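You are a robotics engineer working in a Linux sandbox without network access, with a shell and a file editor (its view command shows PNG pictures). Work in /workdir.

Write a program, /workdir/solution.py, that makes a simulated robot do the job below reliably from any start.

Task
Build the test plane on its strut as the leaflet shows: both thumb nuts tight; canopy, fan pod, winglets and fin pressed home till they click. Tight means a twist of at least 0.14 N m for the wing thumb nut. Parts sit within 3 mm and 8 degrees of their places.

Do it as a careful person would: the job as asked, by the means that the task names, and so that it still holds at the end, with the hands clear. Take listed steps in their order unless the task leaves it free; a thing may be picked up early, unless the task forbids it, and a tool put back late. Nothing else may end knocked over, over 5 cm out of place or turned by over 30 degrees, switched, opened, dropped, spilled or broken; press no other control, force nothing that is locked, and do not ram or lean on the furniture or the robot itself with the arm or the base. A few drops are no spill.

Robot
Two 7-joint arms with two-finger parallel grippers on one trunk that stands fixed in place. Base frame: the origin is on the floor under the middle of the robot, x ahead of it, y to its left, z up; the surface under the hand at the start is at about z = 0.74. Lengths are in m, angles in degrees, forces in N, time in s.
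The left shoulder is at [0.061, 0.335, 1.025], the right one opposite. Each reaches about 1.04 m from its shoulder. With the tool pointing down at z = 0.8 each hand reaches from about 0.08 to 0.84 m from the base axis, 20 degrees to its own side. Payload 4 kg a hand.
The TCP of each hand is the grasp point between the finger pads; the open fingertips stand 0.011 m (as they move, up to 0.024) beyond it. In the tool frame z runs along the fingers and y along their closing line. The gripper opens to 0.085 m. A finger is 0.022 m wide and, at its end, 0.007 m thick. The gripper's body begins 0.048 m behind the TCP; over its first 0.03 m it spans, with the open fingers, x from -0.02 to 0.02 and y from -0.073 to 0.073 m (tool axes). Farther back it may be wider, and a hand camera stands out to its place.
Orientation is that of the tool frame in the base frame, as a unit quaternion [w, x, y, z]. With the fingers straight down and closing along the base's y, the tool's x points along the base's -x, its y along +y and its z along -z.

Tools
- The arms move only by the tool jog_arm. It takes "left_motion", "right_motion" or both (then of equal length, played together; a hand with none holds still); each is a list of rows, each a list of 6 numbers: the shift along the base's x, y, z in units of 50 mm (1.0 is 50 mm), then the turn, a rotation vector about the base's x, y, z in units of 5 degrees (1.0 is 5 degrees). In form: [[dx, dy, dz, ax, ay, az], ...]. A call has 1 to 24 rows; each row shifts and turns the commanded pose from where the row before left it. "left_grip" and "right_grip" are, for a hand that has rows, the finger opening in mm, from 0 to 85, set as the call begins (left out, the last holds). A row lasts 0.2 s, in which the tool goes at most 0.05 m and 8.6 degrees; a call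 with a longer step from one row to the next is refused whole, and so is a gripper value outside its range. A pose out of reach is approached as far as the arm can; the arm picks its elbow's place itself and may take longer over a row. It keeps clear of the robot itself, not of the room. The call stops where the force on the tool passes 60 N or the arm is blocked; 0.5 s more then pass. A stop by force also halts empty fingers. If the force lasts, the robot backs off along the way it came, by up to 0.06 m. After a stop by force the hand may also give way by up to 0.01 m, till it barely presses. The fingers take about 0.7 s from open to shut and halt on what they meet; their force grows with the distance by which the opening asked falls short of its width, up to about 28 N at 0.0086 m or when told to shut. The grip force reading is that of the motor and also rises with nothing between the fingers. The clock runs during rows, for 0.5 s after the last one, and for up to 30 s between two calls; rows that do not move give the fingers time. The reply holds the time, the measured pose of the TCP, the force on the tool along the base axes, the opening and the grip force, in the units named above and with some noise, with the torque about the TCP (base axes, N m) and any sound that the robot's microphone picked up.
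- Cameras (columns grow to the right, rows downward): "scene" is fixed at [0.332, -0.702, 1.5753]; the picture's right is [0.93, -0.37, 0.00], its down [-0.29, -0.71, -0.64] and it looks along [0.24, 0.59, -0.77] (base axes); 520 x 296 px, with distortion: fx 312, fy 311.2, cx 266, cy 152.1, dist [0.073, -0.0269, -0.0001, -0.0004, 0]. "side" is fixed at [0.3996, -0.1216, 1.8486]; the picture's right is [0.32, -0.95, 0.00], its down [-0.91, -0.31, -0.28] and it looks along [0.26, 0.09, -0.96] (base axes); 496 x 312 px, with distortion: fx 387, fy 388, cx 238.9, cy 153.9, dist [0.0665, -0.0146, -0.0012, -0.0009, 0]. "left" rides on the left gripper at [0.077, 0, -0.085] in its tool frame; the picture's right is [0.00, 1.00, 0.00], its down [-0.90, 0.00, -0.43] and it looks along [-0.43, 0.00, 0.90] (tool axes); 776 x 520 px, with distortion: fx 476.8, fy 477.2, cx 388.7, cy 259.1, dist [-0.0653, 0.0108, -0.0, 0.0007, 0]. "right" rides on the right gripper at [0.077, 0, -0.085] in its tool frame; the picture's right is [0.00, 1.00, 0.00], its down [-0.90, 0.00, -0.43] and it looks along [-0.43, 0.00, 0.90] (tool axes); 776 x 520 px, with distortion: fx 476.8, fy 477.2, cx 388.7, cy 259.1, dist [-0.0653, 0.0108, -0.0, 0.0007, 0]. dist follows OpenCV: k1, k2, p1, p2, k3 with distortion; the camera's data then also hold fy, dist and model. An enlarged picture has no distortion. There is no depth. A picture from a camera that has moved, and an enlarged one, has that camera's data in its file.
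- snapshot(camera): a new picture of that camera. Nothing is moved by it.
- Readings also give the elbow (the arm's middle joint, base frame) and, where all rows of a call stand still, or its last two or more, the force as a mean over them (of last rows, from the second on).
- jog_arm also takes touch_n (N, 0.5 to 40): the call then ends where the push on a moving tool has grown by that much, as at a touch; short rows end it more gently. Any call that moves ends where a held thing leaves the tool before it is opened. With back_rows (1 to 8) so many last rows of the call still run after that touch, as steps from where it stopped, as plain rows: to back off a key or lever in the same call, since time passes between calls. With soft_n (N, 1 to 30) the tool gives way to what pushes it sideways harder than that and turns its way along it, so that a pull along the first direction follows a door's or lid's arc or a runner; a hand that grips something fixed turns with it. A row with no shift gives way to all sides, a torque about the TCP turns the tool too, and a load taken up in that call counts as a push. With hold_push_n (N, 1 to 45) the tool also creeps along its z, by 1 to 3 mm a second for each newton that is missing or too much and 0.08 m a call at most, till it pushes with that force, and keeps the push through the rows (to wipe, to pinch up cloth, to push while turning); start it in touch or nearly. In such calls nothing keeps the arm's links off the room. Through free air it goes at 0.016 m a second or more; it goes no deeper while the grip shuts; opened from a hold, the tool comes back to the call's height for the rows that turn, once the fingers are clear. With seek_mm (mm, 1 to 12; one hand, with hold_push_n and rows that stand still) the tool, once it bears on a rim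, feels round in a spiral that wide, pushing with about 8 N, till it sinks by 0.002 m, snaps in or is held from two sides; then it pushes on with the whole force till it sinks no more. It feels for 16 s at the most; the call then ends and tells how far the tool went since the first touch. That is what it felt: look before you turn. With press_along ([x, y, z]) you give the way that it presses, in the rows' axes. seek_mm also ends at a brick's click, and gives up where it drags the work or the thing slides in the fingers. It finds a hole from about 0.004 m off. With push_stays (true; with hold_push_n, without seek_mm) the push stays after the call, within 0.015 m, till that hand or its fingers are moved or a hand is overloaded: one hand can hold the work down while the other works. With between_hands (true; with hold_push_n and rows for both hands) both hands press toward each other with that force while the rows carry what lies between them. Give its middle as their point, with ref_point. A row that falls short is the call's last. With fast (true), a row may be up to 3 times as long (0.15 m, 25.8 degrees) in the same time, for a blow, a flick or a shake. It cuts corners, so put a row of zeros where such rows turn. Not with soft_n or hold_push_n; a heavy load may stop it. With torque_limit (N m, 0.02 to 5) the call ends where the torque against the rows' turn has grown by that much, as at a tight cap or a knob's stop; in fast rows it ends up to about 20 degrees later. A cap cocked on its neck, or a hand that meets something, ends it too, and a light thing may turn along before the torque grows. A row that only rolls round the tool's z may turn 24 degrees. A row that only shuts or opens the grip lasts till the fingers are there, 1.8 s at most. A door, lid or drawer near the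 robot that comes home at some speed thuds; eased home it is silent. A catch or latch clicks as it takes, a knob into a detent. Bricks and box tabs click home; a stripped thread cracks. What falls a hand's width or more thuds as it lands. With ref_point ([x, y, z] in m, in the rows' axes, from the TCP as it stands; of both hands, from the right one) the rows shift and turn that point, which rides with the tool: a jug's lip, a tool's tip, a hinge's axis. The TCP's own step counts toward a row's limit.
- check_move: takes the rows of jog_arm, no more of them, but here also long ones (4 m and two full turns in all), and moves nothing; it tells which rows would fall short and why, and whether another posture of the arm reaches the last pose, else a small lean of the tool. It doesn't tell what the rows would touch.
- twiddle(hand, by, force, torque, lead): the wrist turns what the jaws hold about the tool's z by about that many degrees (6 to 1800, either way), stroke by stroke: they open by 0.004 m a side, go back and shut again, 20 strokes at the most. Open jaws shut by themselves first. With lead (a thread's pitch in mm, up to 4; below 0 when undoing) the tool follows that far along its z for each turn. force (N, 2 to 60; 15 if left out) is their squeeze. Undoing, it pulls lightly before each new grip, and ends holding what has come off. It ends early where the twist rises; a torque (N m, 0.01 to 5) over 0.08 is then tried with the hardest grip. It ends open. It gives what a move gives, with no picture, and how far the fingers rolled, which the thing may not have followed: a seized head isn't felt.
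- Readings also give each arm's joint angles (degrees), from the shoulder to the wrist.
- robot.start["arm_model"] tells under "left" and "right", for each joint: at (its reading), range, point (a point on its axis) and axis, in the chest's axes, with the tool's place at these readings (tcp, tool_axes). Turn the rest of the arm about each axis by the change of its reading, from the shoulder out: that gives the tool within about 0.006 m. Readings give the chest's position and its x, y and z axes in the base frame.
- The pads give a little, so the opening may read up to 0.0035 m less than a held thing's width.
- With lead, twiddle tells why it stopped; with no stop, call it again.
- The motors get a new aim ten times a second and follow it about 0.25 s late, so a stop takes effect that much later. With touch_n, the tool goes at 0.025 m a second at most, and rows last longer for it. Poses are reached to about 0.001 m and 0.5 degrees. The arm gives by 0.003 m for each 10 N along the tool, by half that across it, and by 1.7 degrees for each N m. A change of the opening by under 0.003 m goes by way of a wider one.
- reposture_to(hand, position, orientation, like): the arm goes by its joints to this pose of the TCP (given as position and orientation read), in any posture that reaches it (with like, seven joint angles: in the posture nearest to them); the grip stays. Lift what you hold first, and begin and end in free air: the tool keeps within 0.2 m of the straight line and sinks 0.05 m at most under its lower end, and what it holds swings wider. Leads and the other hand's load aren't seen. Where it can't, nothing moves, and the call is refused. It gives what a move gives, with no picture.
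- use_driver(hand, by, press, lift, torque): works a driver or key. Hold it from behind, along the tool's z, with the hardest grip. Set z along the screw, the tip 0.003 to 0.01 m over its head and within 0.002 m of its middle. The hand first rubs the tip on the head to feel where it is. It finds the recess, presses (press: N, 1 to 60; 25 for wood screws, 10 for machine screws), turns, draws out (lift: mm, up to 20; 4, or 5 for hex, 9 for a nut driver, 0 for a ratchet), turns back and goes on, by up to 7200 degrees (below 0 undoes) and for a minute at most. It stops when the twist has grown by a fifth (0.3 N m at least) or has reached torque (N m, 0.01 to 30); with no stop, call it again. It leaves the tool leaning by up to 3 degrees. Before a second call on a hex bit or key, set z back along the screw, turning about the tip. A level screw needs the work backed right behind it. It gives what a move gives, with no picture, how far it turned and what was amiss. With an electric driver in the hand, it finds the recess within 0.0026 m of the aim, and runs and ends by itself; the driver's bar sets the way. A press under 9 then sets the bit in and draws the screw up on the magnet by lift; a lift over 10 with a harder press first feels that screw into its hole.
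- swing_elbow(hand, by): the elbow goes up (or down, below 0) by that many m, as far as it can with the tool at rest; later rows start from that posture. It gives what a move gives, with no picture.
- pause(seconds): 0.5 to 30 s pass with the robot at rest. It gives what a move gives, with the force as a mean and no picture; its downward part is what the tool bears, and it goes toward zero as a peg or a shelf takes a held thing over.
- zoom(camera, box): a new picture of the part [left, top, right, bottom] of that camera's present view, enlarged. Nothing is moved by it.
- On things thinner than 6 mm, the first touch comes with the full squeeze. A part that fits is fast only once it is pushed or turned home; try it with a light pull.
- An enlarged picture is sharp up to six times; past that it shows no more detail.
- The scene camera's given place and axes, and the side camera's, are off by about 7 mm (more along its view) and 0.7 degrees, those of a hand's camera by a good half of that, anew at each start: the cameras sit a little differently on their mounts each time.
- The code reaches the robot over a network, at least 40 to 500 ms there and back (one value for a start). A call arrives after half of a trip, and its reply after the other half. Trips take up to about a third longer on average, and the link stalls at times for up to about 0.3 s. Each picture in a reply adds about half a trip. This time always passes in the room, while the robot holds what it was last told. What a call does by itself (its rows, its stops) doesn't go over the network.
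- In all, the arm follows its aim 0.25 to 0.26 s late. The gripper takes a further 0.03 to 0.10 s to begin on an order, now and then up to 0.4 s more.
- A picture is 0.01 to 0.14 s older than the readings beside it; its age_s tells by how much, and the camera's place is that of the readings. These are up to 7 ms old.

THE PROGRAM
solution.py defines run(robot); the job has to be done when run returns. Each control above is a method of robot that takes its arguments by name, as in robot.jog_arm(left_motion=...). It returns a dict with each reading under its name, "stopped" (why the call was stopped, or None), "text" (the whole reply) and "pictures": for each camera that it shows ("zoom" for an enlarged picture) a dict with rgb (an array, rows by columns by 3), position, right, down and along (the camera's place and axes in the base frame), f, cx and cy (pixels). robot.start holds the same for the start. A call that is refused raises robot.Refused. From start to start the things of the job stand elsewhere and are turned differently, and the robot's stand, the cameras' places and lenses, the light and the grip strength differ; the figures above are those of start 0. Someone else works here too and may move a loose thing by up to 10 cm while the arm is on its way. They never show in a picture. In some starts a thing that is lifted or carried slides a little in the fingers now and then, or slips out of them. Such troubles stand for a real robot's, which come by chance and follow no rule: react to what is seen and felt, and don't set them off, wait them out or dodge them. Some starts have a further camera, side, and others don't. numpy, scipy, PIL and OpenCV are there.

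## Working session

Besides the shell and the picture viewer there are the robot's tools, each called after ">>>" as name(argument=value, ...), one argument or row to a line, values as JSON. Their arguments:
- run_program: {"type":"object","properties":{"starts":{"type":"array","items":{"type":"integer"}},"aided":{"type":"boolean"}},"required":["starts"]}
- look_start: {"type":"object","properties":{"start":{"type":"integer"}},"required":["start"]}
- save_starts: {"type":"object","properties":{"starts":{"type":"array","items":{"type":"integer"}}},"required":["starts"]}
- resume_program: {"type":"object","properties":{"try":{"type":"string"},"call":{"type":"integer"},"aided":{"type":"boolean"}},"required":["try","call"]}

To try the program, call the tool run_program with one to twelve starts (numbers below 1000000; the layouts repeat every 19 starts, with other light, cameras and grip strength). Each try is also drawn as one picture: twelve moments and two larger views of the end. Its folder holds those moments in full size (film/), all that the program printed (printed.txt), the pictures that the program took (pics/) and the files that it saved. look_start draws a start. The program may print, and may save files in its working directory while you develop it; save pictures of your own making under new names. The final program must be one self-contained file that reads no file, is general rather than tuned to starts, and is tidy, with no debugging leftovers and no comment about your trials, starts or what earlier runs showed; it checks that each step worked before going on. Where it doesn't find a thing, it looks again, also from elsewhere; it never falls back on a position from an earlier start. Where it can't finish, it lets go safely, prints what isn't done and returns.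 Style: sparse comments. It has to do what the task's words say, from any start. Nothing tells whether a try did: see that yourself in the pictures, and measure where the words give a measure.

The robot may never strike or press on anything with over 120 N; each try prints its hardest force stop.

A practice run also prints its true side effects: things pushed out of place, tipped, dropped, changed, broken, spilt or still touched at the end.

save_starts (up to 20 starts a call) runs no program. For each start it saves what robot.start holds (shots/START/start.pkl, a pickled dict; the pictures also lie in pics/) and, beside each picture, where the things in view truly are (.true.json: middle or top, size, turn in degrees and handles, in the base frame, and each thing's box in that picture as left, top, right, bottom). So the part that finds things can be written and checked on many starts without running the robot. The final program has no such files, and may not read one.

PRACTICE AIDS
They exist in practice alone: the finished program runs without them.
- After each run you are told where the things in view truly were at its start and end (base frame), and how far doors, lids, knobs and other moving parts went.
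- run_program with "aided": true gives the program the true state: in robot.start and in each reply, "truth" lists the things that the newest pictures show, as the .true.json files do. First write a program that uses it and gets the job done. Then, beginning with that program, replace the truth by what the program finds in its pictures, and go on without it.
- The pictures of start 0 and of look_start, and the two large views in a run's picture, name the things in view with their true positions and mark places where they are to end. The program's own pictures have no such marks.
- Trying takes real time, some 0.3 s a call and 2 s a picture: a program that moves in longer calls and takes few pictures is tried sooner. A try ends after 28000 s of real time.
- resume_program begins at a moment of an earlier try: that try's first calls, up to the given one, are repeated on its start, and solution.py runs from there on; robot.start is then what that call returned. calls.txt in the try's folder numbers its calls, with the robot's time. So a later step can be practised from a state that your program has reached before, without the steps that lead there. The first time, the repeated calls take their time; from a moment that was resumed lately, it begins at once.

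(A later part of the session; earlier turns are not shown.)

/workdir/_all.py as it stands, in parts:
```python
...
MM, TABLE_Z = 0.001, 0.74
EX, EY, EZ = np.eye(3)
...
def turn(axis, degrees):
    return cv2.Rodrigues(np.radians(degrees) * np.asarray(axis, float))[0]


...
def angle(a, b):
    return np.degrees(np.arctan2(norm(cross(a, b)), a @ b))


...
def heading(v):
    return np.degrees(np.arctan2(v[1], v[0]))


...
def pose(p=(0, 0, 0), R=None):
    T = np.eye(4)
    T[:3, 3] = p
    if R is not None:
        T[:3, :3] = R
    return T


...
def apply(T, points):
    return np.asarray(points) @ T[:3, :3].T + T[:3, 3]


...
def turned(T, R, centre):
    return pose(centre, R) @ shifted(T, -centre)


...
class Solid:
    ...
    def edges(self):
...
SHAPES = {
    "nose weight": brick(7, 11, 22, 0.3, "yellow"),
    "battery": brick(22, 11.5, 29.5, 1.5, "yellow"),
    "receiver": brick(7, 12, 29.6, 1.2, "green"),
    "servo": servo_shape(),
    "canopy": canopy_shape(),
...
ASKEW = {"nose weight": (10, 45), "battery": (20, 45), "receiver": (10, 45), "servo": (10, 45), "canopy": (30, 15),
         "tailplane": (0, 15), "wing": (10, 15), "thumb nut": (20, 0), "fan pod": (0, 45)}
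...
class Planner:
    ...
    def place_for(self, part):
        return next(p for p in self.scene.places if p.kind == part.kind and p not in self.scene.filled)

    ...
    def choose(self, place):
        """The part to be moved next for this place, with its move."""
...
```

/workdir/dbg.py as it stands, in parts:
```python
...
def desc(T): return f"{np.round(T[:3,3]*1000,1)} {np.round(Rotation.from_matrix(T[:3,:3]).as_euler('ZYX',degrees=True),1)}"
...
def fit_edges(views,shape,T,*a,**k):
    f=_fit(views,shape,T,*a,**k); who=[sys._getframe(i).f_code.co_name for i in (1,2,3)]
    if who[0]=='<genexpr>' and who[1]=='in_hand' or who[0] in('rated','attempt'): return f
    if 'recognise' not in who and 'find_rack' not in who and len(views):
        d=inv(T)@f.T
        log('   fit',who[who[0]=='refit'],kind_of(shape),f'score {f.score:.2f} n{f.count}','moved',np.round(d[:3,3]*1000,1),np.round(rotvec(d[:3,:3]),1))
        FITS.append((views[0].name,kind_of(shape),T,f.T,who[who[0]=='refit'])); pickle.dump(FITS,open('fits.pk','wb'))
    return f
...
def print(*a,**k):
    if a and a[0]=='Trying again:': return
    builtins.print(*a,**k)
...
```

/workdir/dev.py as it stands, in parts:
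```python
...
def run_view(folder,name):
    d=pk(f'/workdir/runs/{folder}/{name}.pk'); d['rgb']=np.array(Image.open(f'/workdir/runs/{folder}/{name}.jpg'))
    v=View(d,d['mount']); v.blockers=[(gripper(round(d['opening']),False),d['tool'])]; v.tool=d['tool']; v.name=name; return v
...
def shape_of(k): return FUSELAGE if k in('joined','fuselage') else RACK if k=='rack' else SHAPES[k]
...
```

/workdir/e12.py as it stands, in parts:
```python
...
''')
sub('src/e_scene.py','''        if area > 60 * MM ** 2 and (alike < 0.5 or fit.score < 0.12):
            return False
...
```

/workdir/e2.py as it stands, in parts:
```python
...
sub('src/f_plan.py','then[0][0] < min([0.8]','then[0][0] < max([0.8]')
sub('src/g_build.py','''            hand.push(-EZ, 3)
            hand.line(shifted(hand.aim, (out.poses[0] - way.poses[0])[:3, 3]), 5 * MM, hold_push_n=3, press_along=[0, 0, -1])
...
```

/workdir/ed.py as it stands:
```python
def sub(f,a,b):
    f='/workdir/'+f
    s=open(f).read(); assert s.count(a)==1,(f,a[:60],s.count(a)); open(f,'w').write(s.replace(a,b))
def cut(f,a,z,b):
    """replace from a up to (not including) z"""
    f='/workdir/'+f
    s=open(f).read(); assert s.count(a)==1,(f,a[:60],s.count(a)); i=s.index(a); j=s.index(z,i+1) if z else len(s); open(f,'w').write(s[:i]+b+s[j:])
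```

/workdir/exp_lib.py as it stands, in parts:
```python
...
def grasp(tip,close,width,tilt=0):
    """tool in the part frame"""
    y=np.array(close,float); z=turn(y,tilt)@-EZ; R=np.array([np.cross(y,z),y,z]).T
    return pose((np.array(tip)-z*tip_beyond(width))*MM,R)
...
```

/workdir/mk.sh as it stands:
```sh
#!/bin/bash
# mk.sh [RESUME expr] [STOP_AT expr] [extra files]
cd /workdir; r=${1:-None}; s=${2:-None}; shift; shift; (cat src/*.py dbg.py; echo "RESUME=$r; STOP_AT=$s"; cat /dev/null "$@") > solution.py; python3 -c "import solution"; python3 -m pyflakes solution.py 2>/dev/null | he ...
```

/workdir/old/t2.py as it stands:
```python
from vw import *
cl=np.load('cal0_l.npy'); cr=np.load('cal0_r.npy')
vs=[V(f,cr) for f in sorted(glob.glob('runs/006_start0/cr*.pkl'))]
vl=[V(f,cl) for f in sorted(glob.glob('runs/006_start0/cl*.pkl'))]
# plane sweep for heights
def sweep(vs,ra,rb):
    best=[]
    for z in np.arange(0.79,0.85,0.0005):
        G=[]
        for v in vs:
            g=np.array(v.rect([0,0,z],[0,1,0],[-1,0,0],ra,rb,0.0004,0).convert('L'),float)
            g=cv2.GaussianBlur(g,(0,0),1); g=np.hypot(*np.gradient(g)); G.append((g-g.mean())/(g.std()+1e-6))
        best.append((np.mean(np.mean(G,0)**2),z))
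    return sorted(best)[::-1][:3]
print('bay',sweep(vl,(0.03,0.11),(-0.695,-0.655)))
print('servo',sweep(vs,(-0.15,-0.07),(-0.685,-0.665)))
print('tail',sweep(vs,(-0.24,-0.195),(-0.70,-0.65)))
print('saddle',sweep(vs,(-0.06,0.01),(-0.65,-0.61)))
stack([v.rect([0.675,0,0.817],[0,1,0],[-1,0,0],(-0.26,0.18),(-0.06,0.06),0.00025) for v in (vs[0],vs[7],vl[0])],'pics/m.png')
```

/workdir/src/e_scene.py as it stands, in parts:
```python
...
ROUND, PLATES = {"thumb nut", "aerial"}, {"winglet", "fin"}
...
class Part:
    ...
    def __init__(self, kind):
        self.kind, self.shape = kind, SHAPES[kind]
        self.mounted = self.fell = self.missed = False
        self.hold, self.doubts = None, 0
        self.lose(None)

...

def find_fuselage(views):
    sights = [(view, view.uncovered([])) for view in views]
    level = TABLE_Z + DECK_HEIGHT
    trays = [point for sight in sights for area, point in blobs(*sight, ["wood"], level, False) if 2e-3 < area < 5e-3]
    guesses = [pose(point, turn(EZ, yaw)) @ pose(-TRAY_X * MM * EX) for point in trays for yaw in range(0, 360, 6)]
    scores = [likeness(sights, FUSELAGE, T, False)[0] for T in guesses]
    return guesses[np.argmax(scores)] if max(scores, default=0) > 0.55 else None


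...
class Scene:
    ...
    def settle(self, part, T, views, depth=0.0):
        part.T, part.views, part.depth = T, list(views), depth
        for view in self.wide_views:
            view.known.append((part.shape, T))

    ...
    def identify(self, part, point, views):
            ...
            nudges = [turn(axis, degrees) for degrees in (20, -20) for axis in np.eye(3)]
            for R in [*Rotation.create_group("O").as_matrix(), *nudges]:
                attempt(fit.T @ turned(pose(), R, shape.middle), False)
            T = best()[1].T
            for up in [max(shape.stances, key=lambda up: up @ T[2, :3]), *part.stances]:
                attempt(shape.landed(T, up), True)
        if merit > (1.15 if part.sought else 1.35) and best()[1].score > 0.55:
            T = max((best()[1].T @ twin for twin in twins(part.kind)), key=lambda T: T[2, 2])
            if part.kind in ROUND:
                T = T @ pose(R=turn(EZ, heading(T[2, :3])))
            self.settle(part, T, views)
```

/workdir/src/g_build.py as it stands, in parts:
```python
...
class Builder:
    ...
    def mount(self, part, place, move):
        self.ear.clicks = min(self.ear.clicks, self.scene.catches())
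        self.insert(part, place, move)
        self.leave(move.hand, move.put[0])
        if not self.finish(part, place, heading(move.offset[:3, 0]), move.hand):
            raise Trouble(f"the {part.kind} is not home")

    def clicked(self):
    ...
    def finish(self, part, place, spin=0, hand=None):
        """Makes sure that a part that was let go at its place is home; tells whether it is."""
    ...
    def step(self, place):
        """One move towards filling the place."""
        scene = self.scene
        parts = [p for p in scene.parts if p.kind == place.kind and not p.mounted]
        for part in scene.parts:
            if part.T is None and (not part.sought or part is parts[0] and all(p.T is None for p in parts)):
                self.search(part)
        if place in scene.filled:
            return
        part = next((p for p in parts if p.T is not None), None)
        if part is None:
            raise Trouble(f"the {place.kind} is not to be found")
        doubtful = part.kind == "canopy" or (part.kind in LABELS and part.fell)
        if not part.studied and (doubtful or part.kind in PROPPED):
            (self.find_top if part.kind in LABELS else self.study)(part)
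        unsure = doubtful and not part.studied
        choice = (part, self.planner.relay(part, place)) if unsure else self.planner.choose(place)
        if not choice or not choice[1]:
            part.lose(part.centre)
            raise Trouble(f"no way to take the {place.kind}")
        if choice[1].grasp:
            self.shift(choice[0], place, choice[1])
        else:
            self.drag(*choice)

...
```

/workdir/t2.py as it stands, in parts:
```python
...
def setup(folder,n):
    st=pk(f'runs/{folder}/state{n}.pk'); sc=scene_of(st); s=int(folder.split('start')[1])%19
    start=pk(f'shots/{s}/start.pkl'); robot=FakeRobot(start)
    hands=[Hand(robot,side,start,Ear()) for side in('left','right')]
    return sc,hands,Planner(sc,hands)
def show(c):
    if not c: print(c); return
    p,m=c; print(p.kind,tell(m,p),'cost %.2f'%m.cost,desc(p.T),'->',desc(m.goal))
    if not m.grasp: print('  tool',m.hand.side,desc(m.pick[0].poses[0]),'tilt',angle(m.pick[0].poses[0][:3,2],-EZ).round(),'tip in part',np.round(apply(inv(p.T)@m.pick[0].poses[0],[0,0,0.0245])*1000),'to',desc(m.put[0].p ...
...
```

```bash
cd /workdir && cp -r src old/src_044 && cat > e1.py <<'EOF'
from ed import *
sub('src/e_scene.py', '''            if part.kind in ROUND:
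                T = T @ pose(R=turn(EZ, heading(T[2, :3])))
            self.settle(part, T, views)''', '''            if part.kind in ROUND:
                T = T @ pose(R=turn(EZ, heading(T[2, :3])))
            self.settle(part, pod_rolled(T, views, others) if part.kind == "fan pod" else T, views)''')
sub('src/e_scene.py', '''def find_fuselage(views):''', '''def pod_rolled(T, views, others):
    """The fan pod rolled about its tube to where its foot accounts for the most edges."""
    shape = SHAPES["fan pod"]
    starts = [T @ turned(pose(), turn(EX, a), 31 * MM * EZ) for a in range(10, 360, 10)]
    starts = [T] + [start for start in starts if apply(start, shape.corners)[:, 2].min() > TABLE_Z - 3 * MM]
    fits = [fit_edges(views, shape, start, np.repeat([1e-3, 0.1], 3), [2, 1.5, 1, 0.7], others) for start in starts]
    best = max(fits, key=lambda fit: fit.count * (fit.score - 0.55))
    return T if best is fits[0] else best.T


def find_fuselage(views):''')
sub('src/e_scene.py', 'self.mounted = self.fell = self.missed = False', 'self.mounted = self.fell = self.missed = self.balked = False')
sub('src/g_build.py', '''        if not self.finish(part, place, heading(move.offset[:3, 0]), move.hand):
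            raise''', '''        if not self.finish(part, place, heading(move.offset[:3, 0]), move.hand):
            part.balked = part.fell and part.kind in ASKEW
            raise''')
sub('src/g_build.py', '''        unsure = doubtful and not part.studied
        choice = (part, self.planner.relay(part, place)) if unsure else self.planner.choose(place)
''', '''        # A part whose attitude is in doubt is first put where it can be seen better.
        unsure = doubtful and not part.studied
        balked, part.balked = part.balked and not part.depth and part.T[2, 3] > TABLE_Z + 0.05, False
        relay = (unsure or balked) and self.planner.relay(part, place)
        choice = (part, relay) if relay or unsure else self.planner.choose(place)
''')
EOF
python3 e1.py && python3 unused.py; cat t2.py; sed -n 1,140p dbg.py
```

```text
unused def run
Counter({110: 116, 120: 5})
['# ---------------------------------------------------------------- geometry', '# ------------------------------------------------- the kit, in mm, x forward', '# Only these marks tell the top of a brick from its bottom.', '# ---------------------------------------------------------------- the hand', '# ------------------------------------------------------------------ vision', '# Log ratios red/green and green/blue against the mat, with their spreads.', '# Glare makes yellow look as pale as wood.', '# ------------------------------------------------------------------ motion', '# ------------------------------------------------------------------- scene', "# A wide thing may rise as steeply as the leaflet does; past the mat's ends there may be a wall.", '# ---------------------------------------------------------------- planning', "# The closing direction (degrees from the part's x) and its roll, the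 width, the middle of the grip, and a cost.", '# By how many degrees the closing line may be rolled and turned off a pinch when a part is only shifted.', '# What may point up as a fallen part is set down on its way to standing upright, and once it has come to rest.', '# Shifting a fallen part as it lies is the last resort, but comes first off the plane or after a miss.', '# ---------------------------------------------------------------- the job', '# Looking', '# Handling', '# Held by its edges, a plate settles along their wedge and turns in its own plane.', '# A part whose attitude is in doubt is first put where it can be seen better.']
from sim_plan import *
def setup(folder,n):
    st=pk(f'runs/{folder}/state{n}.pk'); sc=scene_of(st); s=int(folder.split('start')[1])%19
    start=pk(f'shots/{s}/start.pkl'); robot=FakeRobot(start)
    hands=[Hand(robot,side,start,Ear()) for side in('left','right')]
    return sc,hands,Planner(sc,hands)
def show(c):
    if not c: print(c); return
    p,m=c; print(p.kind,tell(m,p),'cost %.2f'%m.cost,desc(p.T),'->',desc(m.goal))
    if not m.grasp: print('  tool',m.hand.side,desc(m.pick[0].poses[0]),'tilt',angle(m.pick[0].poses[0][:3,2],-EZ).round(),'tip in part',np.round(apply(inv(p.T)@m.pick[0].poses[0],[0,0,0.0245])*1000),'to',desc(m.put[0].poses[0]))
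if __name__=='__main__':
    sc,hands,pl=setup('038_start80',373)
    wing=sc.parts[0]; place=sc.places[7]; print(wing.mounted, wing.T is not None and desc(wing.T))
    wing.mounted=False; sc.filled.pop(place,None); wing.T=pose([0.45,0.3,0.74]); t=time.time(); show(pl.choose(place)); print(time.time()-t)
    sc,hands,pl=setup('038_start80',547); t=time.time(); pod=[p for p in sc.parts if p.kind=='fan pod'][0]; pod.T=pk('runs/038_start80/ident547.pk')['T']; show(pl.choose(sc.places[12])); print(time.time()-t)
    for folder in ('038_start78','037_start65'):
        L=open(f'runs/{folder}/log.txt').read().split('\n'); i=[k for k,l in enumerate(L) if l.startswith('== MOVE tailplane')][0]
        n=[l for l in L[:i] if l.startswith('-- state')][-1].split()[-1]; print(L[i])
        sc,hands,pl=setup(folder,n); tp=sc.parts[1]
        tp.T=[f for f in pk(f'runs/{folder}/fits.pk') if f[1]=='tailplane' and f[4]=='either_end'][0][3]
        t=time.time(); show(pl.choose(sc.places[6])); print(time.time()-t)


# ======== development only
import pickle, os, time, glob, sys, traceback
from PIL import Image
def desc(T): return f"{np.round(T[:3,3]*1000,1)} {np.round(Rotation.from_matrix(T[:3,:3]).as_euler('ZYX',degrees=True),1)}"
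np.set_printoptions(suppress=True,linewidth=200)
FAILS=collections.Counter(); MOST_FAILS=10; LOG=None; TRUTH=[None]; NC=[0]; NP=[0]; TT=[0]
def log(*a): print(*a,file=LOG,flush=True)
class Wrap:
    def __init__(s,r): s.r=r; s.start=r.start; s.Refused=r.Refused
    def __getattr__(s,n):
        f=getattr(s.r,n)
        def g(**k):
            try: r=f(**k)
            except s.Refused as e: log('!! REFUSED',n,k if n!='jog_arm' else '',e); raise
            NC[0]+=1
            if n in('snapshot','zoom'): TRUTH[0]=r.get('truth'); return r
            side=k.get('hand') or ('left' if 'left_motion' in k else 'right'); TT[0]=r['t']
            ex=[l for l in r['text'].split('\n') if not l.startswith(('left_','right_','chest','t:','left j','right j'))]
            ex=[l.replace('the commanded pose is now the measured one','').replace("the commanded pose now lies on the row's line, as far along as the tool got",'').replace('the force on the tool changed by as much as was asked','TOUCH') for l in ex]
            o={a:(len(b) if 'motion' in a else np.round(b,2).tolist() if a!='hand' else '') for a,b in k.items() if a not in('like','orientation','position','hand')}
            w,x,y,z=r[side+'_orientation']; R=Rotation.from_quat([x,y,z,w]).as_matrix()
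            log(f"#{NC[0]} t{r['t']:.0f} {n[:4]} {side[0]}",' '.join(f"{a.split('_')[-1] if a.startswith(side) else a}={b}" for a,b in o.items()),'->',np.round(np.array(r[side+'_position'])*1000,1),f"tilt{angle(R[:,2],-EZ):.0f}",'F',r[side+'_ft_force'],f"w{r[side+'_grip_width']*1000:.1f}",'J',np.round(r[side+'_joint angles'])[[2,6]],*ex)
            return r
        return g
_picture=Hand.picture
def picture(self,target=None,radius=0.0):
    v=_picture(self,target,radius); NP[0]+=1; v.name=f'v{NC[0]:03d}'
    Image.fromarray(v.rgb).save(v.name+'.jpg',quality=93)
    pickle.dump(dict(position=v.stated[:3,3],right=v.stated[:3,0],down=v.stated[:3,1],along=v.stated[:3,2],f=v.f[0],fy=v.f[1],cx=v.c[0],cy=v.c[1],dist=v.dist,mount=v.mount.copy(),tool=self.at,opening=self.opening,side=self.side,truth=TRUTH[0]),open(v.name+'.pk','wb'))
    log(f'#{NC[0]} picture',v.name,'zoom' if target is not None else 'wide'); return v
Hand.picture=picture
_fit=fit_edges; FITS=[]
def kind_of(shape): return next((k for k,s in SHAPES.items() if s is shape),'fuselage' if shape is FUSELAGE else 'rack' if shape is RACK else 'joined')
def fit_edges(views,shape,T,*a,**k):
    f=_fit(views,shape,T,*a,**k); who=[sys._getframe(i).f_code.co_name for i in (1,2,3)]
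    if who[0]=='<genexpr>' and who[1]=='in_hand' or who[0] in('rated','attempt'): return f
    if 'recognise' not in who and 'find_rack' not in who and len(views):
        d=inv(T)@f.T
        log('   fit',who[who[0]=='refit'],kind_of(shape),f'score {f.score:.2f} n{f.count}','moved',np.round(d[:3,3]*1000,1),np.round(rotvec(d[:3,:3]),1))
        FITS.append((views[0].name,kind_of(shape),T,f.T,who[who[0]=='refit'])); pickle.dump(FITS,open('fits.pk','wb'))
    return f
_like=likeness
def likeness(*a,**k):
    r=_like(*a,**k)
    if sys._getframe(1).f_code.co_name in('check','in_place','find_racked','inspect'): log('   alike',round(r[0],2),round(r[1]/MM**2))
    return r
_rec=Scene.recognise
def recognise(self,part,views,*a,**k):
    t=time.process_time(); r=_rec(self,part,views,*a,**k); log('  recognise',part.kind,len(views),a,k,part.T is not None and desc(part.T),f'{time.process_time()-t:.1f}s'); return r
Scene.recognise=recognise
_sg=Scene.sightings
def sightings(self,part,rays,earlier):
    r=_sg(self,part,rays,earlier); log('  sightings',part.kind,len(rays),len(earlier),[np.round(p*1000).tolist() for p in r[:4]],'true',truth_of(part.kind,part.last_seen if part.last_seen is not None else EZ)); return r
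Scene.sightings=sightings
_gu=Scene.guesses
def guesses(self,part,point,views):
    t=time.process_time(); r=_gu(self,part,point,views); log('  guesses',np.round(point*1000),[[round(float(s),2) for s,_ in x[:2]] for x in r],f'{time.process_time()-t:.1f}s'); return r
Scene.guesses=guesses
_id=Scene.identify
def identify(self,part,point,views):
    t=time.process_time(); _id(self,part,point,views); t=time.process_time()-t; ok=part.T is not None; gs=[pose(point-part.shape.middle)]; T=part.T if ok else gs[0]
    pickle.dump(dict(kind=part.kind,index=self.parts.index(part),point=point,guesses=gs,views=[v.name for v in views],T=part.T,things=[(kind_of(s),P) for s,P in self.things([part])]),open(f'ident{NC[0]:03d}.pk','wb'))
    f=_fit(views,part.shape,T,np.full(6,1e-6),[0.7],self.things([part])); c=apply(T,part.shape.middle)
    log('== FOUND' if ok else '!! NOT IDENTIFIED',part.kind,np.round(c*1000,1),'up',np.round(T[2,:3],2),f'tilt {angle(T[:3,2],EZ):.0f} score {f.score:.2f} alike {_like(self.sights(part,views,c[2]),part.shape,T,False)[0]:.2f} {t:.1f}s','true',truth_of(part.kind,c))
Scene.identify=identify
_ft=Builder.find_top
def find_top(self,part):
    _ft(self,part); log('== TOP',part.studied,np.round(part.T[2,:3],2),truth_of(part.kind,part.centre))
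Builder.find_top=find_top
_fin=Builder.finish
def finish(self,part,place,*a,**k):
    r=_fin(self,part,place,*a,**k); log('== DONE' if r else '!! NOT DONE',part.kind); return r
Builder.finish=finish
_pr=Builder.press
def press(self,*a): log('== PRESS'); return _pr(self,*a)
Builder.press=press
_shift=Builder.shift
def shift(self,part,place,move):
    t=lambda w:f"{angle(w.poses[0][:3,2],-EZ):.0f}"
    log('== MOVE',part.kind,move.hand.side,'relay' if move.offset is None else 'mount',f'w{move.grasp.width:.0f} sq{move.grasp.square} tilt {t(move.pick[0])}/{t(move.put[0])} cost {move.cost:.1f} from',desc(part.T),'to',desc(move.goal))
    try: return _shift(self,part,place,move)
    except Trouble as e: log('!! TROUBLE',e); raise
Builder.shift=shift
_ver=Builder.sits
def sits(self,part,place,*a,**k):
    r=_ver(self,part,place,*a,**k)
    log('== SITS' if r else '!! NOT SITS',part.kind,part.T is not None and desc(inv(self.scene.seat(place))@part.T),truth_of(part.kind,self.scene.seat(place)[:3,3])); return r
Builder.sits=sits
TRUE_NAMES={'battery':'flight battery','servo':'tail servo','wing':'main wing','fin':'tail fin','thumb nut':'wing thumb nut'}
def truth_of(kind,near):
    ts=[t for t in TRUTH[0] or [] if t['name']==TRUE_NAMES.get(kind,kind)]
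    if not ts: return None
    t=min(ts,key=lambda t:norm(np.array(t['centre'])-near)); return t['centre'],t['yaw'],t['tilt']
_inh=Builder.in_hand
def in_hand(self,hand,part,view,*a):
    hold=part.hold; h=_inh(self,hand,part,view,*a); d=h@inv(hold); c=apply(hold,part.shape.middle); slid=abs((apply(d,c)-c)[2])>0.6*MM or (norm(rotvec(d[:3,:3]))>3.5)
    t=truth_of(part.kind,apply(hand.at,c)); e=t and (np.round((apply(inv(hand.at),np.array(t[0])-hand.offset)-c)*1000,1).tolist(),t[2],round(angle((hand.at@hold)[:3,2],EZ)))
    log('   hold',part.kind,'!! SLID' if slid else '',np.round((apply(d,c)-c)*1000,1),np.round(rotvec(d[:3,:3]),1),'true',e)
    FITS.append((view.name,part.kind,hand.at@hold,hand.at@h,'in_hand'))
    return h
Builder.in_hand=in_hand
def save(b):
    sc=b.scene; ix=lambda p:sc.parts.index(p)
    pickle.dump(dict(plane=sc.plane,rack=sc.rack,floor=(sc.floor.bare,sc.floor.top.astype(np.float16)),parts=[{k:v for k,v in p.__dict__.items() if k not in('shape','views')} for p in sc.parts],filled={sc.places.index(pl):ix(p) for pl,p in sc.filled.items()},tight=[sc.places.index(p) for p in b.tight],hands=[(h.mount,h.offset,h.aim) for h in b.hands]),open(f'state{NC[0]:03d}.pk','wb'))
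    log('-- state',NC[0])
_step=Builder.step
def step(self,place):
    if STOP_AT and place.kind==STOP_AT: raise SystemExit
    save(self)
    try: return _step(self,place)
    except Trouble as e:
        log('!! step',e); FAILS[place]+=1+3*('not to be found' in str(e))
        if FAILS[place]>=MOST_FAILS: give_up(self,place)
        raise
Builder.step=step
def give_up(b,place): raise SystemExit
_tighten=Builder.tighten
def tighten(self,place):
    save(self); log('== TIGHTEN')
    try: return _tighten(self,place)
    except Trouble as e:
        log('!! tighten',e); FAILS[place]+=1
        if FAILS[place]>=MOST_FAILS: raise SystemExit
        raise
Builder.tighten=tighten
def restore(b,path):
    d=pickle.load(open(path,'rb')); sc=b.scene=Scene(d['plane'],b.places); sc.rack=d['rack']
    sc.floor=Floor([],[]); sc.floor.bare=d['floor'][0]; sc.floor.top=np.where(d['floor'][1]<0.745,TABLE_Z,d['floor'][1].astype(float))
    for p,x in zip(sc.parts,d['parts']): p.__dict__.update(x)
    sc.filled={sc.places[i]:sc.parts[j] for i,j in d['filled'].items()}; b.tight={sc.places[i] for i in d['tight']}
    for h,(m,o,a) in zip(b.hands,d['hands']): h.mount[:]=m; h.offset=o; h.take(h.reply); h.aim=h.at
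    b.ear.clicks=sc.catches(); b.planner=Planner(sc,b.hands); sc.map_floor=lambda:None
import builtins
def print(*a,**k):
    if a and a[0]=='Trying again:': return
    builtins.print(*a,**k)
_run=run; _init=Hand.__init__
def run(robot):
```

```bash
cd /workdir && cat src/d_hand.py; sed -n 344,406p runs/044_start102/log.txt | cut -c1-250
```

```text
# ------------------------------------------------------------------ motion

class Trouble(Exception):
    """A step did not work; it may be tried again."""


class Dropped(Trouble):
    """The part has left the fingers."""


STILL = [0.0] * 6
TRAVEL_Z, STEEPEST = 0.97, 72


def rows_between(A, B, speed):
    shift, spin = B[:3, 3] - A[:3, 3], rotvec(B[:3, :3] @ A[:3, :3].T)
    if norm(shift) < 1e-5 and norm(spin) < 0.01:
        return []
    n = int(np.ceil(max(norm(shift) / speed, norm(spin) / 8.4)))
    return [[float(v) for v in np.r_[shift / n / 0.05, spin / n / 5]]] * n


def nearest_on(path, point):
    spots = [a + unit(b - a) * np.clip((point - a) @ unit(b - a), 0, norm(b - a)) for a, b in zip(path, path[1:])]
    return min(spots, key=lambda spot: norm(spot - point))


def flipped(wrist):
    """The other set of wrist angles that gives the same turn."""
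    return (wrist * [1, -1, 1] + [0, 180, 0]) % 360 - 180


class Ear:
    """Counts the catches that have clicked and not popped open again."""

    def __init__(self):
        self.clicks = 0

    def listen(self, reply):
        for line in reply["text"].splitlines():
            if line.startswith("heard: "):
                self.clicks += line.count("snap") - line.count("pop")
        return reply


class Hand:
    """One arm with its gripper and camera. `aim` is the tool's commanded pose, `load` the width of what it holds."""
    UPPER, FORE, WRIST = 0.4210, 0.3145, 0.3095

    def __init__(self, robot, side, start, ear):
        self.robot, self.side, self.ear = robot, side, ear
        model = start["arm_model"][side]
        joints = apply(pose(start["chest position"], np.array(start["chest axes"]).T), model["point"])
        self.mirror = -np.sign(model["axis"][0][2])
        self.shoulder = np.r_[joints[0, :2], joints[1, 2]]
        self.home = pose(self.shoulder + [0.24, 0, 0.03], UPRIGHT)
        self.mount, self.offset = np.eye(4), np.zeros(3)
        self.lens = View(start["pictures"][side], self.mount)
        self.failed, self.load = [], 0
        self.take(robot.start)
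        self.aim, self.aim_known = self.at, False

    def arm(self, T):
        """From the shoulder to the wrist, for one pose or many."""
        return T[..., :3, 3] - self.WRIST * T[..., :3, 2] - self.shoulder

    def spare(self, T):
        """By how much the arm could stretch further."""
        return self.UPPER + self.FORE - norm(self.arm(T))

    def posture(self, T):
        """The joint angles with the elbow up, and whether the wrist is then bent the usual way."""
        x, y, z = np.moveaxis(self.arm(T), -1, 0)
        a, b = self.UPPER, self.FORE
        c = np.clip(np.sqrt(x * x + y * y + z * z), 0.25, a + b - 1e-6)
        pan = np.arctan2(y, x)
        lean = np.arccos(np.clip(z / c, -1, 1)) - np.arccos((a * a + c * c - b * b) / (2 * a * c))
        bend = np.pi - np.arccos((a * a + b * b - c * c) / (2 * a * b))
        forearm = Rotation.from_euler("zy", np.c_[np.ravel(-pan), np.ravel(-lean - bend)]).as_matrix()
        M = forearm.reshape(T.shape[:-2] + (3, 3)) @ T[..., :3, :3]
        wrist = np.degrees(np.stack([np.arctan2(M[..., 1, 2], M[..., 0, 2]), np.arccos(np.clip(M[..., 2, 2], -1, 1)),
                                     np.arctan2(-M[..., 2, 1], M[..., 2, 0])], -1))
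        usual = np.all(np.abs(wrist - [0, 62.5, 0]) < [110, 50.5, 145], -1) & (c > 0.3) & (self.spare(T) > 0)
        keep = usual | (np.abs(wrist).max(-1) <= np.abs(flipped(wrist)).max(-1))
        wrist = np.where(keep[..., None], wrist, flipped(wrist))
        joints = np.concatenate([np.degrees(np.stack([-pan, lean, 0 * pan, bend], -1)), wrist], -1)
        return joints * np.resize([self.mirror, 1], 7), usual

    def within_reach(self, T, spare=6 * MM):
        """The pose, drawn towards the shoulder as far as the arm's length demands."""
        arm, T = self.arm(T), T.copy()
        room = np.sqrt(np.maximum((self.UPPER + self.FORE - spare) ** 2 - arm[..., 2] ** 2, 0))
        T[..., :2, 3] += arm[..., :2] * np.minimum(room / norm(arm[..., :2]) - 1, 0)[..., None]
        return T

    def overhead(self, T):
        T = T.copy()
        T[..., 2, 3] = np.maximum(T[..., 2, 3], TRAVEL_Z)
        return self.within_reach(T, 20 * MM)

    def strain(self, T):
        """What it costs the arm to work at a pose: more where it has failed before, infinite where it cannot."""
        spare, arm, tilt = self.spare(T), self.arm(T), np.degrees(np.arccos(np.clip(-T[..., 2, 2], -1, 1)))
        inwards = -np.sign(self.shoulder[1]) * np.degrees(np.arctan2(arm[..., 1], arm[..., 0]))
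        joints, usual = self.posture(np.array([T, self.overhead(T)]))
        able = (spare > 7 * MM) & (tilt < STEEPEST) & (inwards > -70) & (inwards < 58)
        able &= np.all(np.abs(joints[..., 3:]) < [138, 150, 113, 150], (0, -1))
        cost = tilt / 50 + 15 * np.maximum(0.025 - spare, 0) + np.maximum(inwards - 35, 0) / 100 + 1.5 * ~usual.all(0)
        for F in self.failed:
            cost += (norm((T - F)[..., :3, 3]) < 0.09) & (np.einsum("...ij,ij", T[..., :3, :3], F[:3, :3]) > 2.94)
        return np.where(able, cost, np.inf)

    def take(self, reply):
        self.reply = reply
        w, x, y, z = reply[self.side + "_orientation"]
        self.at = pose(reply[self.side + "_position"] - self.offset, Rotation.from_quat([x, y, z, w]).as_matrix())
        self.opening = reply[self.side + "_grip_width"] / MM
        self.joints = np.array(reply[self.side + "_joint angles"])
        self.force = np.array(reply[self.side + "_ft_force"])
        return reply

    def call(self, control, **arguments):
        try:
            return self.take(self.ear.listen(getattr(self.robot, control)(**arguments)))
        except self.robot.Refused as error:
            self.aim, self.aim_known = self.at, False
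            raise Trouble(f"the {self.side} arm refuses: {error}") from error

    def jog(self, rows, grip=None, **options):
        for i in range(0, len(rows), 24):
            options[self.side + "_motion"] = rows[i:i + 24]
            if grip is not None:
                options[self.side + "_grip"], self.load = float(np.clip(grip, 0, 85)), 0
            if self.call("jog_arm", **options)["stopped"]:
                break

    def follow(self, legs, grip=None, rest=1, **options):
        """Goes through (pose, step length) pairs on straight lines; tells whether it got to the last."""
        poses = [self.aim] + [T for T, _ in legs]
        rows = [row for A, (B, speed) in zip(poses, legs) for row in rows_between(A, B, speed)]
        self.jog(rows + [STILL] * max(rest, not rows), grip, **options)
        distance, turning = apart(self.at, poses[-1])
        if "on the row's line" in self.reply["text"]:
            self.aim = pose(nearest_on([T[:3, 3] for T in poses], self.at[:3, 3]), self.at[:3, :3])
        elif self.reply["stopped"] or "out of reach" in self.reply["text"]:
            self.aim, self.aim_known = self.at, False
        else:
            self.aim = poses[-1].copy()
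            if norm(self.force) < 3:
                self.aim[:3, :3] = turn(rotvec(self.at[:3, :3] @ self.aim[:3, :3].T), 0.3) @ self.aim[:3, :3]
        return not self.reply["stopped"] and distance < 7 * MM and turning < 2.5

    def line(self, T, speed=25 * MM, **options):
        return self.follow([(T, speed)], **options)

    def home_in(self, T, tolerance):
        """Every move ends a little off its aim, so small ones follow until one ends close enough."""
        for _ in range(4):
            if apart(self.at, T)[0] > tolerance:
                self.line(shifted(self.aim, 0.6 * (T - self.at)[:3, 3]), 2 * MM, rest=0)

    def grip(self, opening):
        self.jog([STILL], opening)

    def shut(self):
        self.jog([STILL] * 3, 0)
        self.load = self.opening

    def check_load(self):
        if self.opening < max(1.5, self.load / 2 - 3) or "left the tool" in (self.reply["stopped"] or ""):
            raise Dropped("a part slipped out of the fingers")

    def push(self, direction, force, **options):
        self.jog([STILL] * 6, hold_push_n=force, press_along=direction.tolist(), **options)
        self.aim, self.aim_known = self.at, False

    def roll(self, degrees, grip, **options):
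        """Sets the fingers, then turns the tool about its own axis; tells whether it got all the way."""
        n = int(abs(degrees) / 23) + 1
        self.jog([STILL] * 2 + [STILL[:3] + (self.aim[:3, 2] * degrees / n / 5).tolist()] * n, grip, **options)
        self.aim = self.at if self.reply["stopped"] else self.aim @ pose(R=turn(EZ, degrees))
        return not self.reply["stopped"]

    def twist(self, torque):
        """Gives what is between the fingers up to a quarter turn; tells whether it met the torque."""
        reply = self.call("twiddle", hand=self.side, by=90, lead=THREAD_PITCH / MM, torque=torque)
        self.aim, self.aim_known = self.at, False
        return "torque asked" in reply["text"]

    def reposture(self, T):
        x, y, z, w = Rotation.from_matrix(T[:3, :3]).as_quat()
        goal = dict(hand=self.side, position=(T[:3, 3] + self.offset).tolist(), orientation=[w, x, y, z])
        joints = self.posture(T)[0]
        try:
            self.call("reposture_to", like=joints.tolist(), **goal)
        except Trouble:
            self.call("reposture_to", like=[*joints[:4].tolist(), *flipped(joints[4:]).tolist()], **goal)
        self.aim_known = not self.reply["stopped"]
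        self.aim = T if self.aim_known else self.at

    def crossing(self, A, B):
        """Poses from A to B, turning the way round that keeps the last joint within its range. The tool's lean
        turns along, so that a load stays level, if the wrist allows."""
        first, last = (rotvec(swing(-EZ, T[:3, 2])) for T in (A, B))
        start, end = (heading(turn(lean, -1) @ T[:3, 0]) for lean, T in ((first, A), (last, B)))
        before, after = self.posture(np.array([A, B]))[0]
        expected = heading(self.arm(B)) - heading(self.arm(A)) - self.mirror * (after - before)[6]
        yaw = end - start + 360 * np.round((expected - end + start) / 360)
        for along in (yaw, 0):
            change = turn(EZ, -along) @ last - first
            n = int(np.ceil(max(1, norm(B[:3, 3] - A[:3, 3]) / 0.044, np.hypot(yaw, norm(change)) / 8)))
            route = []
            for u in np.arange(1, n + 1) / n:
                R = turn(turn(EZ, u * along) @ (first + u * change), 1) @ turn(EZ, start + u * yaw) @ UPRIGHT
                route.append(self.within_reach(pose(A[:3, 3] + u * (B - A)[:3, 3], R)))
            if self.posture(np.array(route))[1].all():
                break
        return route

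    def travel(self, way_in, way_out=(), grip=None):
        """Leaves by one list of poses, crosses at the travelling height and comes in by another."""
        start, end = self.overhead(([self.aim] + list(way_out))[-1]), self.overhead(way_in[0])
        straight = self.posture(np.array([start, end]))[1].all() and self.joints[5] > 0
        legs = [(T, 15 * MM) for T in way_out] + [(start, 35 * MM)]
        arrived = self.follow(legs + [(T, 48 * MM) for T in self.crossing(start, end) if straight], grip, rest=0)
        if self.reply["stopped"] or self.at[2, 3] < TRAVEL_Z - 0.05:
            self.failed.append(way_in[-1])
            raise Trouble(f"the {self.side} hand was stopped on its way")
        if not (straight and arrived and self.aim_known and abs(self.joints[2]) < 18):
            self.reposture(end)
        if apart(end, way_in[-1])[0] > 0.1 * MM and not self.follow([(T, 30 * MM) for T in way_in]):
            self.failed.append(way_in[-1])
            raise Trouble(f"the {self.side} hand does not get there")

    def carry(self, way_in, way_out=()):
        try:
            self.travel(way_in, way_out)
        finally:
            self.check_load()

    def picture(self, target=None, radius=0.0):
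        """A view of the hand's camera, enlarged around the target if there is one."""
        if target is None:
            reply, name = self.robot.snapshot(camera=self.side), self.side
        else:
            lens = self.lens
            lens.stated = self.at @ CAMERA_IN_TOOL
            share = radius * lens.f[0] / norm(target - lens.T[:3, 3]) / (lens.size[1] / 2)
            half = lens.size / 2 * np.clip(share, 0.25, 1)
            centre = np.clip(lens.project(target), half, lens.size - half)
            frame = [int(v) for v in np.r_[centre - half, centre + half]]
            reply, name = self.robot.zoom(camera=self.side, box=frame), "zoom"
        view = View(self.ear.listen(reply)["pictures"][name], self.mount)
        view.stated = shifted(view.stated, -self.offset)
        view.blockers = [(gripper(round(self.opening), False), self.at)]
        return view

    def viewpoint(self, target, distance, yaw, lean):
        """A pose from which the camera looks at the target, leaning outwards as far as needed."""
        outwards = unit(cross(target - self.shoulder, EZ))
        for more in range(0, 61, 5):
            R = turn(outwards, more) @ turn(EZ, yaw) @ UPRIGHT @ turn(EY, lean)
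            T = pose(target - R @ apply(CAMERA_IN_TOOL, EZ * distance), R)
            usual = self.posture(np.array([T, self.overhead(T)]))[1].all()
            if usual and self.spare(T) > 0.03 and self.strain(T) < np.inf:
                return T
        return None
== FOUND servo [ 453.2 -237.8  746. ] up [ 0.  1. -0.] tilt 90 score 0.76 alike 0.85 8.0s true ([0.453, -0.238, 0.746], 149.0, 90)
== MOVE servo right relay w32 sqTrue tilt 25/65 cost 2.4 from [ 460.8 -225.2  746. ] [-31.  -0.  90.] to [ 460. -180.  740.] [150.   0.   0.]
#212 t525 jog_ r motion=9 grip=46.0 -> [ 433.9 -271.9  969.4] tilt25 F [0.6, 0.2, 0.4] w45.7 J [  6. -89.]
#213 t527 jog_ r motion=6 -> [ 434.9 -271.8  829.9] tilt25 F [-0.3, -0.5, 1.1] w45.7 J [ -6. -57.]
#214 picture v214 zoom
   fit check servo score 0.87 n250 moved [-0.4  0.  -0.1] [-0.   0.1  0. ]
   alike 0.9 771
#215 t532 jog_ r touch_n=4 motion=9 -> [ 448.7 -246.4  768.6] tilt25 F [0.4, -0.1, 0.3] w45.7 J [-25. -36.]
#216 t533 jog_ r touch_n=4 motion=2 -> [ 448.7 -246.4  764.9] tilt25 F [0.2, 0.0, 0.0] w45.7 J [-28. -32.]
#217 t535 jog_ r motion=3 grip=0.0 -> [ 449.4 -246.6  766.1] tilt25 F [1.1, -0.9, 2.2] w31.9 J [-28. -32.]
#218 t537 jog_ r motion=8 -> [ 447.3 -245.8  969.1] tilt25 F [-0.8, 0.2, 0.1] w31.9 J [ 11. -93.]
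!! REFUSED reposture_to {'like': [-23.747399295527373, 26.086305281415, 0.0, 137.6492718573091, 91.50090304636171, -64.31965333624126, -17.99402277616298], 'hand': 'right', 'position': [0.4508286905187012, -0.19733302316996154, 0.97], 'orientation': 
!! REFUSED reposture_to {'like': [-23.747399295527373, 26.086305281415, 0.0, 137.6492718573091, -88.49909695363829, 64.31965333624126, 162.00597722383702], 'hand': 'right', 'position': [0.4508286905187012, -0.19733302316996154, 0.97], 'orientation': 
#219 t539 jog_ r motion=2 -> [ 450.5 -247.3  970.3] tilt25 F [-0.7, -0.1, -0.8] w31.9 J [ 11. -92.]
#220 t540 repo r  -> [ 449.4 -246.4  970.4] tilt25 F [0.6, -0.1, -0.4] w31.9 J [  2. -94.]
#221 t542 jog_ r motion=8 -> [ 449.9 -246.5  783.9] tilt25 F [0.4, 0.2, -0.4] w31.9 J [-24. -49.]
#222 t544 jog_ r touch_n=2 motion=3 -> [ 449.6 -246.8  772.9] tilt25 F [-0.3, -0.2, -0.7] w31.9 J [-28. -46.]
#223 t546 jog_ r touch_n=1.5 motion=7 -> [ 449.3 -246.2  766. ] tilt25 F [0.2, -0.3, 0.6] w31.9 J [-32. -45.] stopped in row 7 (right hand): TOUCH; 
#224 t547 jog_ r motion=1 grip=46.0 -> [ 449.5 -246.2  766. ] tilt25 F [-0.9, 0.2, 0.3] w46.0 J [-32. -45.]
#225 t549 jog_ r motion=6 -> [ 433.8 -270.3  828.6] tilt25 F [0.6, 0.2, -0.3] w46.0 J [-11. -59.]
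#226 picture v226 zoom
   fit check servo score 0.84 n253 moved [ 1.1 -0.  -0.6] [-0.   0.1  0. ]
   alike 0.89 776
!! TROUBLE the right arm refuses: it found no way there; nothing moved
!! step the right arm refuses: it found no way there; nothing moved
-- state 226
== MOVE servo right relay w32 sqTrue tilt 25/65 cost 2.4 from [ 461.8 -224.9  746. ] [-30.8  -0.   90. ] to [ 460. -180.  740.] [180.   0.   0.]
#227 t552 jog_ r motion=6 grip=46.0 -> [ 434.6 -273.2  969.7] tilt25 F [-0.3, -0.2, 0.7] w46.0 J [  1. -89.]
#228 t554 jog_ r motion=6 -> [ 434.6 -271.5  827.4] tilt25 F [-0.3, -0.8, 0.0] w46.0 J [ -9. -58.]
#229 picture v229 zoom
   fit check servo score 0.86 n248 moved [0.  0.  0.2] [-0. -0.  0.]
   alike 0.9 768
#230 t560 jog_ r touch_n=4 motion=9 -> [ 449.3 -249.3  769.1] tilt25 F [-0.4, 0.2, -0.9] w46.0 J [-27. -39.]
#231 t561 jog_ r touch_n=4 motion=2 -> [ 450.5 -247.2  765.6] tilt25 F [-0.8, -0.5, -0.2] w46.0 J [-30. -37.]
#232 t563 jog_ r motion=3 grip=0.0 -> [ 450.4 -247.2  765.9] tilt25 F [0.6, -0.2, 1.1] w31.9 J [-30. -38.]
#233 t565 jog_ r motion=8 -> [ 450.9 -248.9  967.1] tilt25 F [-1.0, 0.4, -0.1] w31.9 J [  6. -92.]
!! REFUSED reposture_to {'like': [-20.579506370843553, 36.763264980053485, 0.0, 109.34663746095262, 120.51578533135068, -80.02711805939823, -32.007298216055716], 'hand': 'right', 'position': [0.46057175209317847, -0.19994366854629958, 0.97], 'orienta
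!! REFUSED reposture_to {'like': [-20.579506370843553, 36.763264980053485, 0.0, 109.34663746095262, -59.484214668649315, 80.02711805939822, 147.9927017839443], 'hand': 'right', 'position': [0.46057175209317847, -0.19994366854629958, 0.97], 'orientati
#234 t567 jog_ r motion=2 -> [ 450.3 -244.8  971.2] tilt25 F [-0.4, 0.2, -0.4] w31.9 J [  6. -93.]
#235 t568 repo r  -> [ 450.2 -246.1  970.1] tilt25 F [-0.7, -0.1, 0.1] w31.9 J [  1. -94.]
#236 t570 jog_ r motion=8 -> [ 450.2 -244.9  784.9] tilt25 F [0.7, 0.1, 0.5] w31.9 J [-24. -52.]
#237 t572 jog_ r touch_n=2 motion=3 -> [ 450.2 -246.3  773. ] tilt25 F [-0.1, 0.5, 0.3] w31.9 J [-28. -49.]
#238 t574 jog_ r touch_n=1.5 motion=7 -> [ 450.1 -246.5  765.9] tilt25 F [0.1, -1.0, 0.6] w31.9 J [-32. -48.] stopped in row 7 (right hand): TOUCH; 
#239 t575 jog_ r motion=1 grip=46.0 -> [ 450.3 -246.5  765.9] tilt25 F [-0.6, -1.3, 0.2] w46.1 J [-32. -48.]
#240 t577 jog_ r motion=6 -> [ 435.1 -271.1  828.8] tilt25 F [0.5, -0.3, -0.3] w46.1 J [-12. -60.]
#241 picture v241 zoom
   fit check servo score 0.84 n248 moved [ 1.3 -0.  -0.9] [-0.  -0.1  0. ]
   alike 0.88 772
!! TROUBLE the right arm refuses: it found no way there; nothing moved
!! step the right arm refuses: it found no way there; nothing moved
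-- state 241
== MOVE servo right relay w32 sqTrue tilt 25/65 cost 2.4 from [ 463.3 -225.   746. ] [-30.9  -0.   90. ] to [ 460. -180.  740.] [-150.    0.    0.]
#242 t580 jog_ r motion=6 grip=46.0 -> [ 436.1 -269.3  970.8] tilt25 F [-0.1, 0.9, 0.2] w46.1 J [  0. -90.]
#243 t582 jog_ r motion=6 -> [ 438.2 -272.8  830.6] tilt25 F [-0.4, 0.4, 0.1] w46.1 J [ -9. -60.]
#244 picture v244 zoom
   fit check servo score 0.87 n254 moved [-0.2 -0.  -0.1] [-0.  0.  0.]
   alike 0.9 772
#245 t586 jog_ r touch_n=4 motion=9 -> [ 449.8 -247.6  771.5] tilt25 F [0.9, 0.4, 0.7] w46.1 J [-26. -44.]
#246 t587 jog_ r touch_n=4 motion=2 -> [ 452.  -246.1  766.6] tilt25 F [0.5, -0.1, 0.4] w46.1 J [-29. -43.]
#247 t588 jog_ r motion=1 -> [ 451.8 -246.1  766.4] tilt25 F [0.3, 0.2, -0.4] w46.1 J [-29. -43.]
#248 t589 jog_ r motion=3 grip=0.0 -> [ 451.2 -245.7  765.9] tilt25 F [-0.5, -0.5, 0.5] w32.2 J [-30. -42.]
#249 t593 jog_ r motion=24 -> [ 455.2 -236.2  969.5] tilt9 F [0.2, 0.3, 0.1] w0.2 J [  1. -79.] heard: thud stopped in row 16 (right hand): the held thing left the tool; 
!! TROUBLE a part slipped out of the fingers
```

```bash
cd /workdir && cat > t7.py <<'EOF'
from t2 import *
import warnings; warnings.simplefilter('ignore')
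F='044_start102'
for st,n in (('658',691),('735',759)):
  for balked in (0,1):
    sc,hands,pl=setup(F,st)
    d=pk(f'runs/{F}/ident{n}.pk')
    p=sc.parts[d['index']]; views=[run_view(F,v) for v in d['views']]; others=[(shape_of(k),P) for k,P in d['things']]
    p.T=pod_rolled(d['T'],views,others); print(p.kind,desc(p.T),angle(p.T[:3,2],EZ)); p.missed=False; p.depth=0
    for i in range(4):
        t=time.time()
        c=(p,pl.relay(p,pl.place_for(p))) if balked and not i else pl.choose(pl.place_for(p)); show(c); print('   ',time.time()-t, c[1].grasp.width)
        if c[1].offset is not None: break
        p.T=c[1].landing
EOF
python3 t7.py
```

```text
fan pod [559.15 -85.53 825.3 ] ypr [10.   -2.74 57.35] 57.39677096112251
fan pod r w30 57/5 c1.9 cost 1.94 [559.15 -85.53 825.3 ] ypr [10.   -2.74 57.35] -> [ 675.78 -107.35  832.38] ypr [ 9.004e+01 -2.700e-01  1.000e-02]
    0.37105536460876465 30
fan pod [559.15 -85.53 825.3 ] ypr [10.   -2.74 57.35] 57.39677096112251
fan pod r>relay w30 57/5 c1.9 cost 1.91 [559.15 -85.53 825.3 ] ypr [10.   -2.74 57.35] -> [539.45  20.   740.  ] ypr [0. 0. 0.]
    1.6871285438537598 30
fan pod r w30 0/0 c0.0 cost 0.02 [539.45  20.   740.  ] ypr [0. 0. 0.] -> [ 675.78 -107.35  832.38] ypr [ 9.004e+01 -2.700e-01  1.000e-02]
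    0.02528238296508789 30
fan pod [ 654.39 -105.21  835.62] ypr [89.84 -1.27 43.48] 43.49636175703011
fan pod r w41 4/40 c1.2 cost 1.17 [ 654.39 -105.21  835.62] ypr [89.84 -1.27 43.48] -> [ 675.78 -107.35  832.38] ypr [ 9.004e+01 -2.700e-01  1.000e-02]
    0.05832552909851074 41.1
fan pod [ 654.39 -105.21  835.62] ypr [89.84 -1.27 43.48] 43.49636175703011
fan pod r>relay w41 2/2 c2.2 cost 2.17 [ 654.39 -105.21  835.62] ypr [89.84 -1.27 43.48] -> [504.03  19.97 741.85] ypr [89.49 -1.27 43.48]
    0.17983102798461914 41.1
fan pod l w41 13/55 c1.8 cost 1.81 [498.56  19.9  743.24] ypr [89.08 -0.67 67.5 ] -> [ 675.78 -107.35  832.38] ypr [ 9.004e+01 -2.700e-01  1.000e-02]
    0.027637481689453125 41.1
```

```bash
cd /workdir && ./mk.sh None None
```

```text
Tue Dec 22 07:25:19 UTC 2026
```

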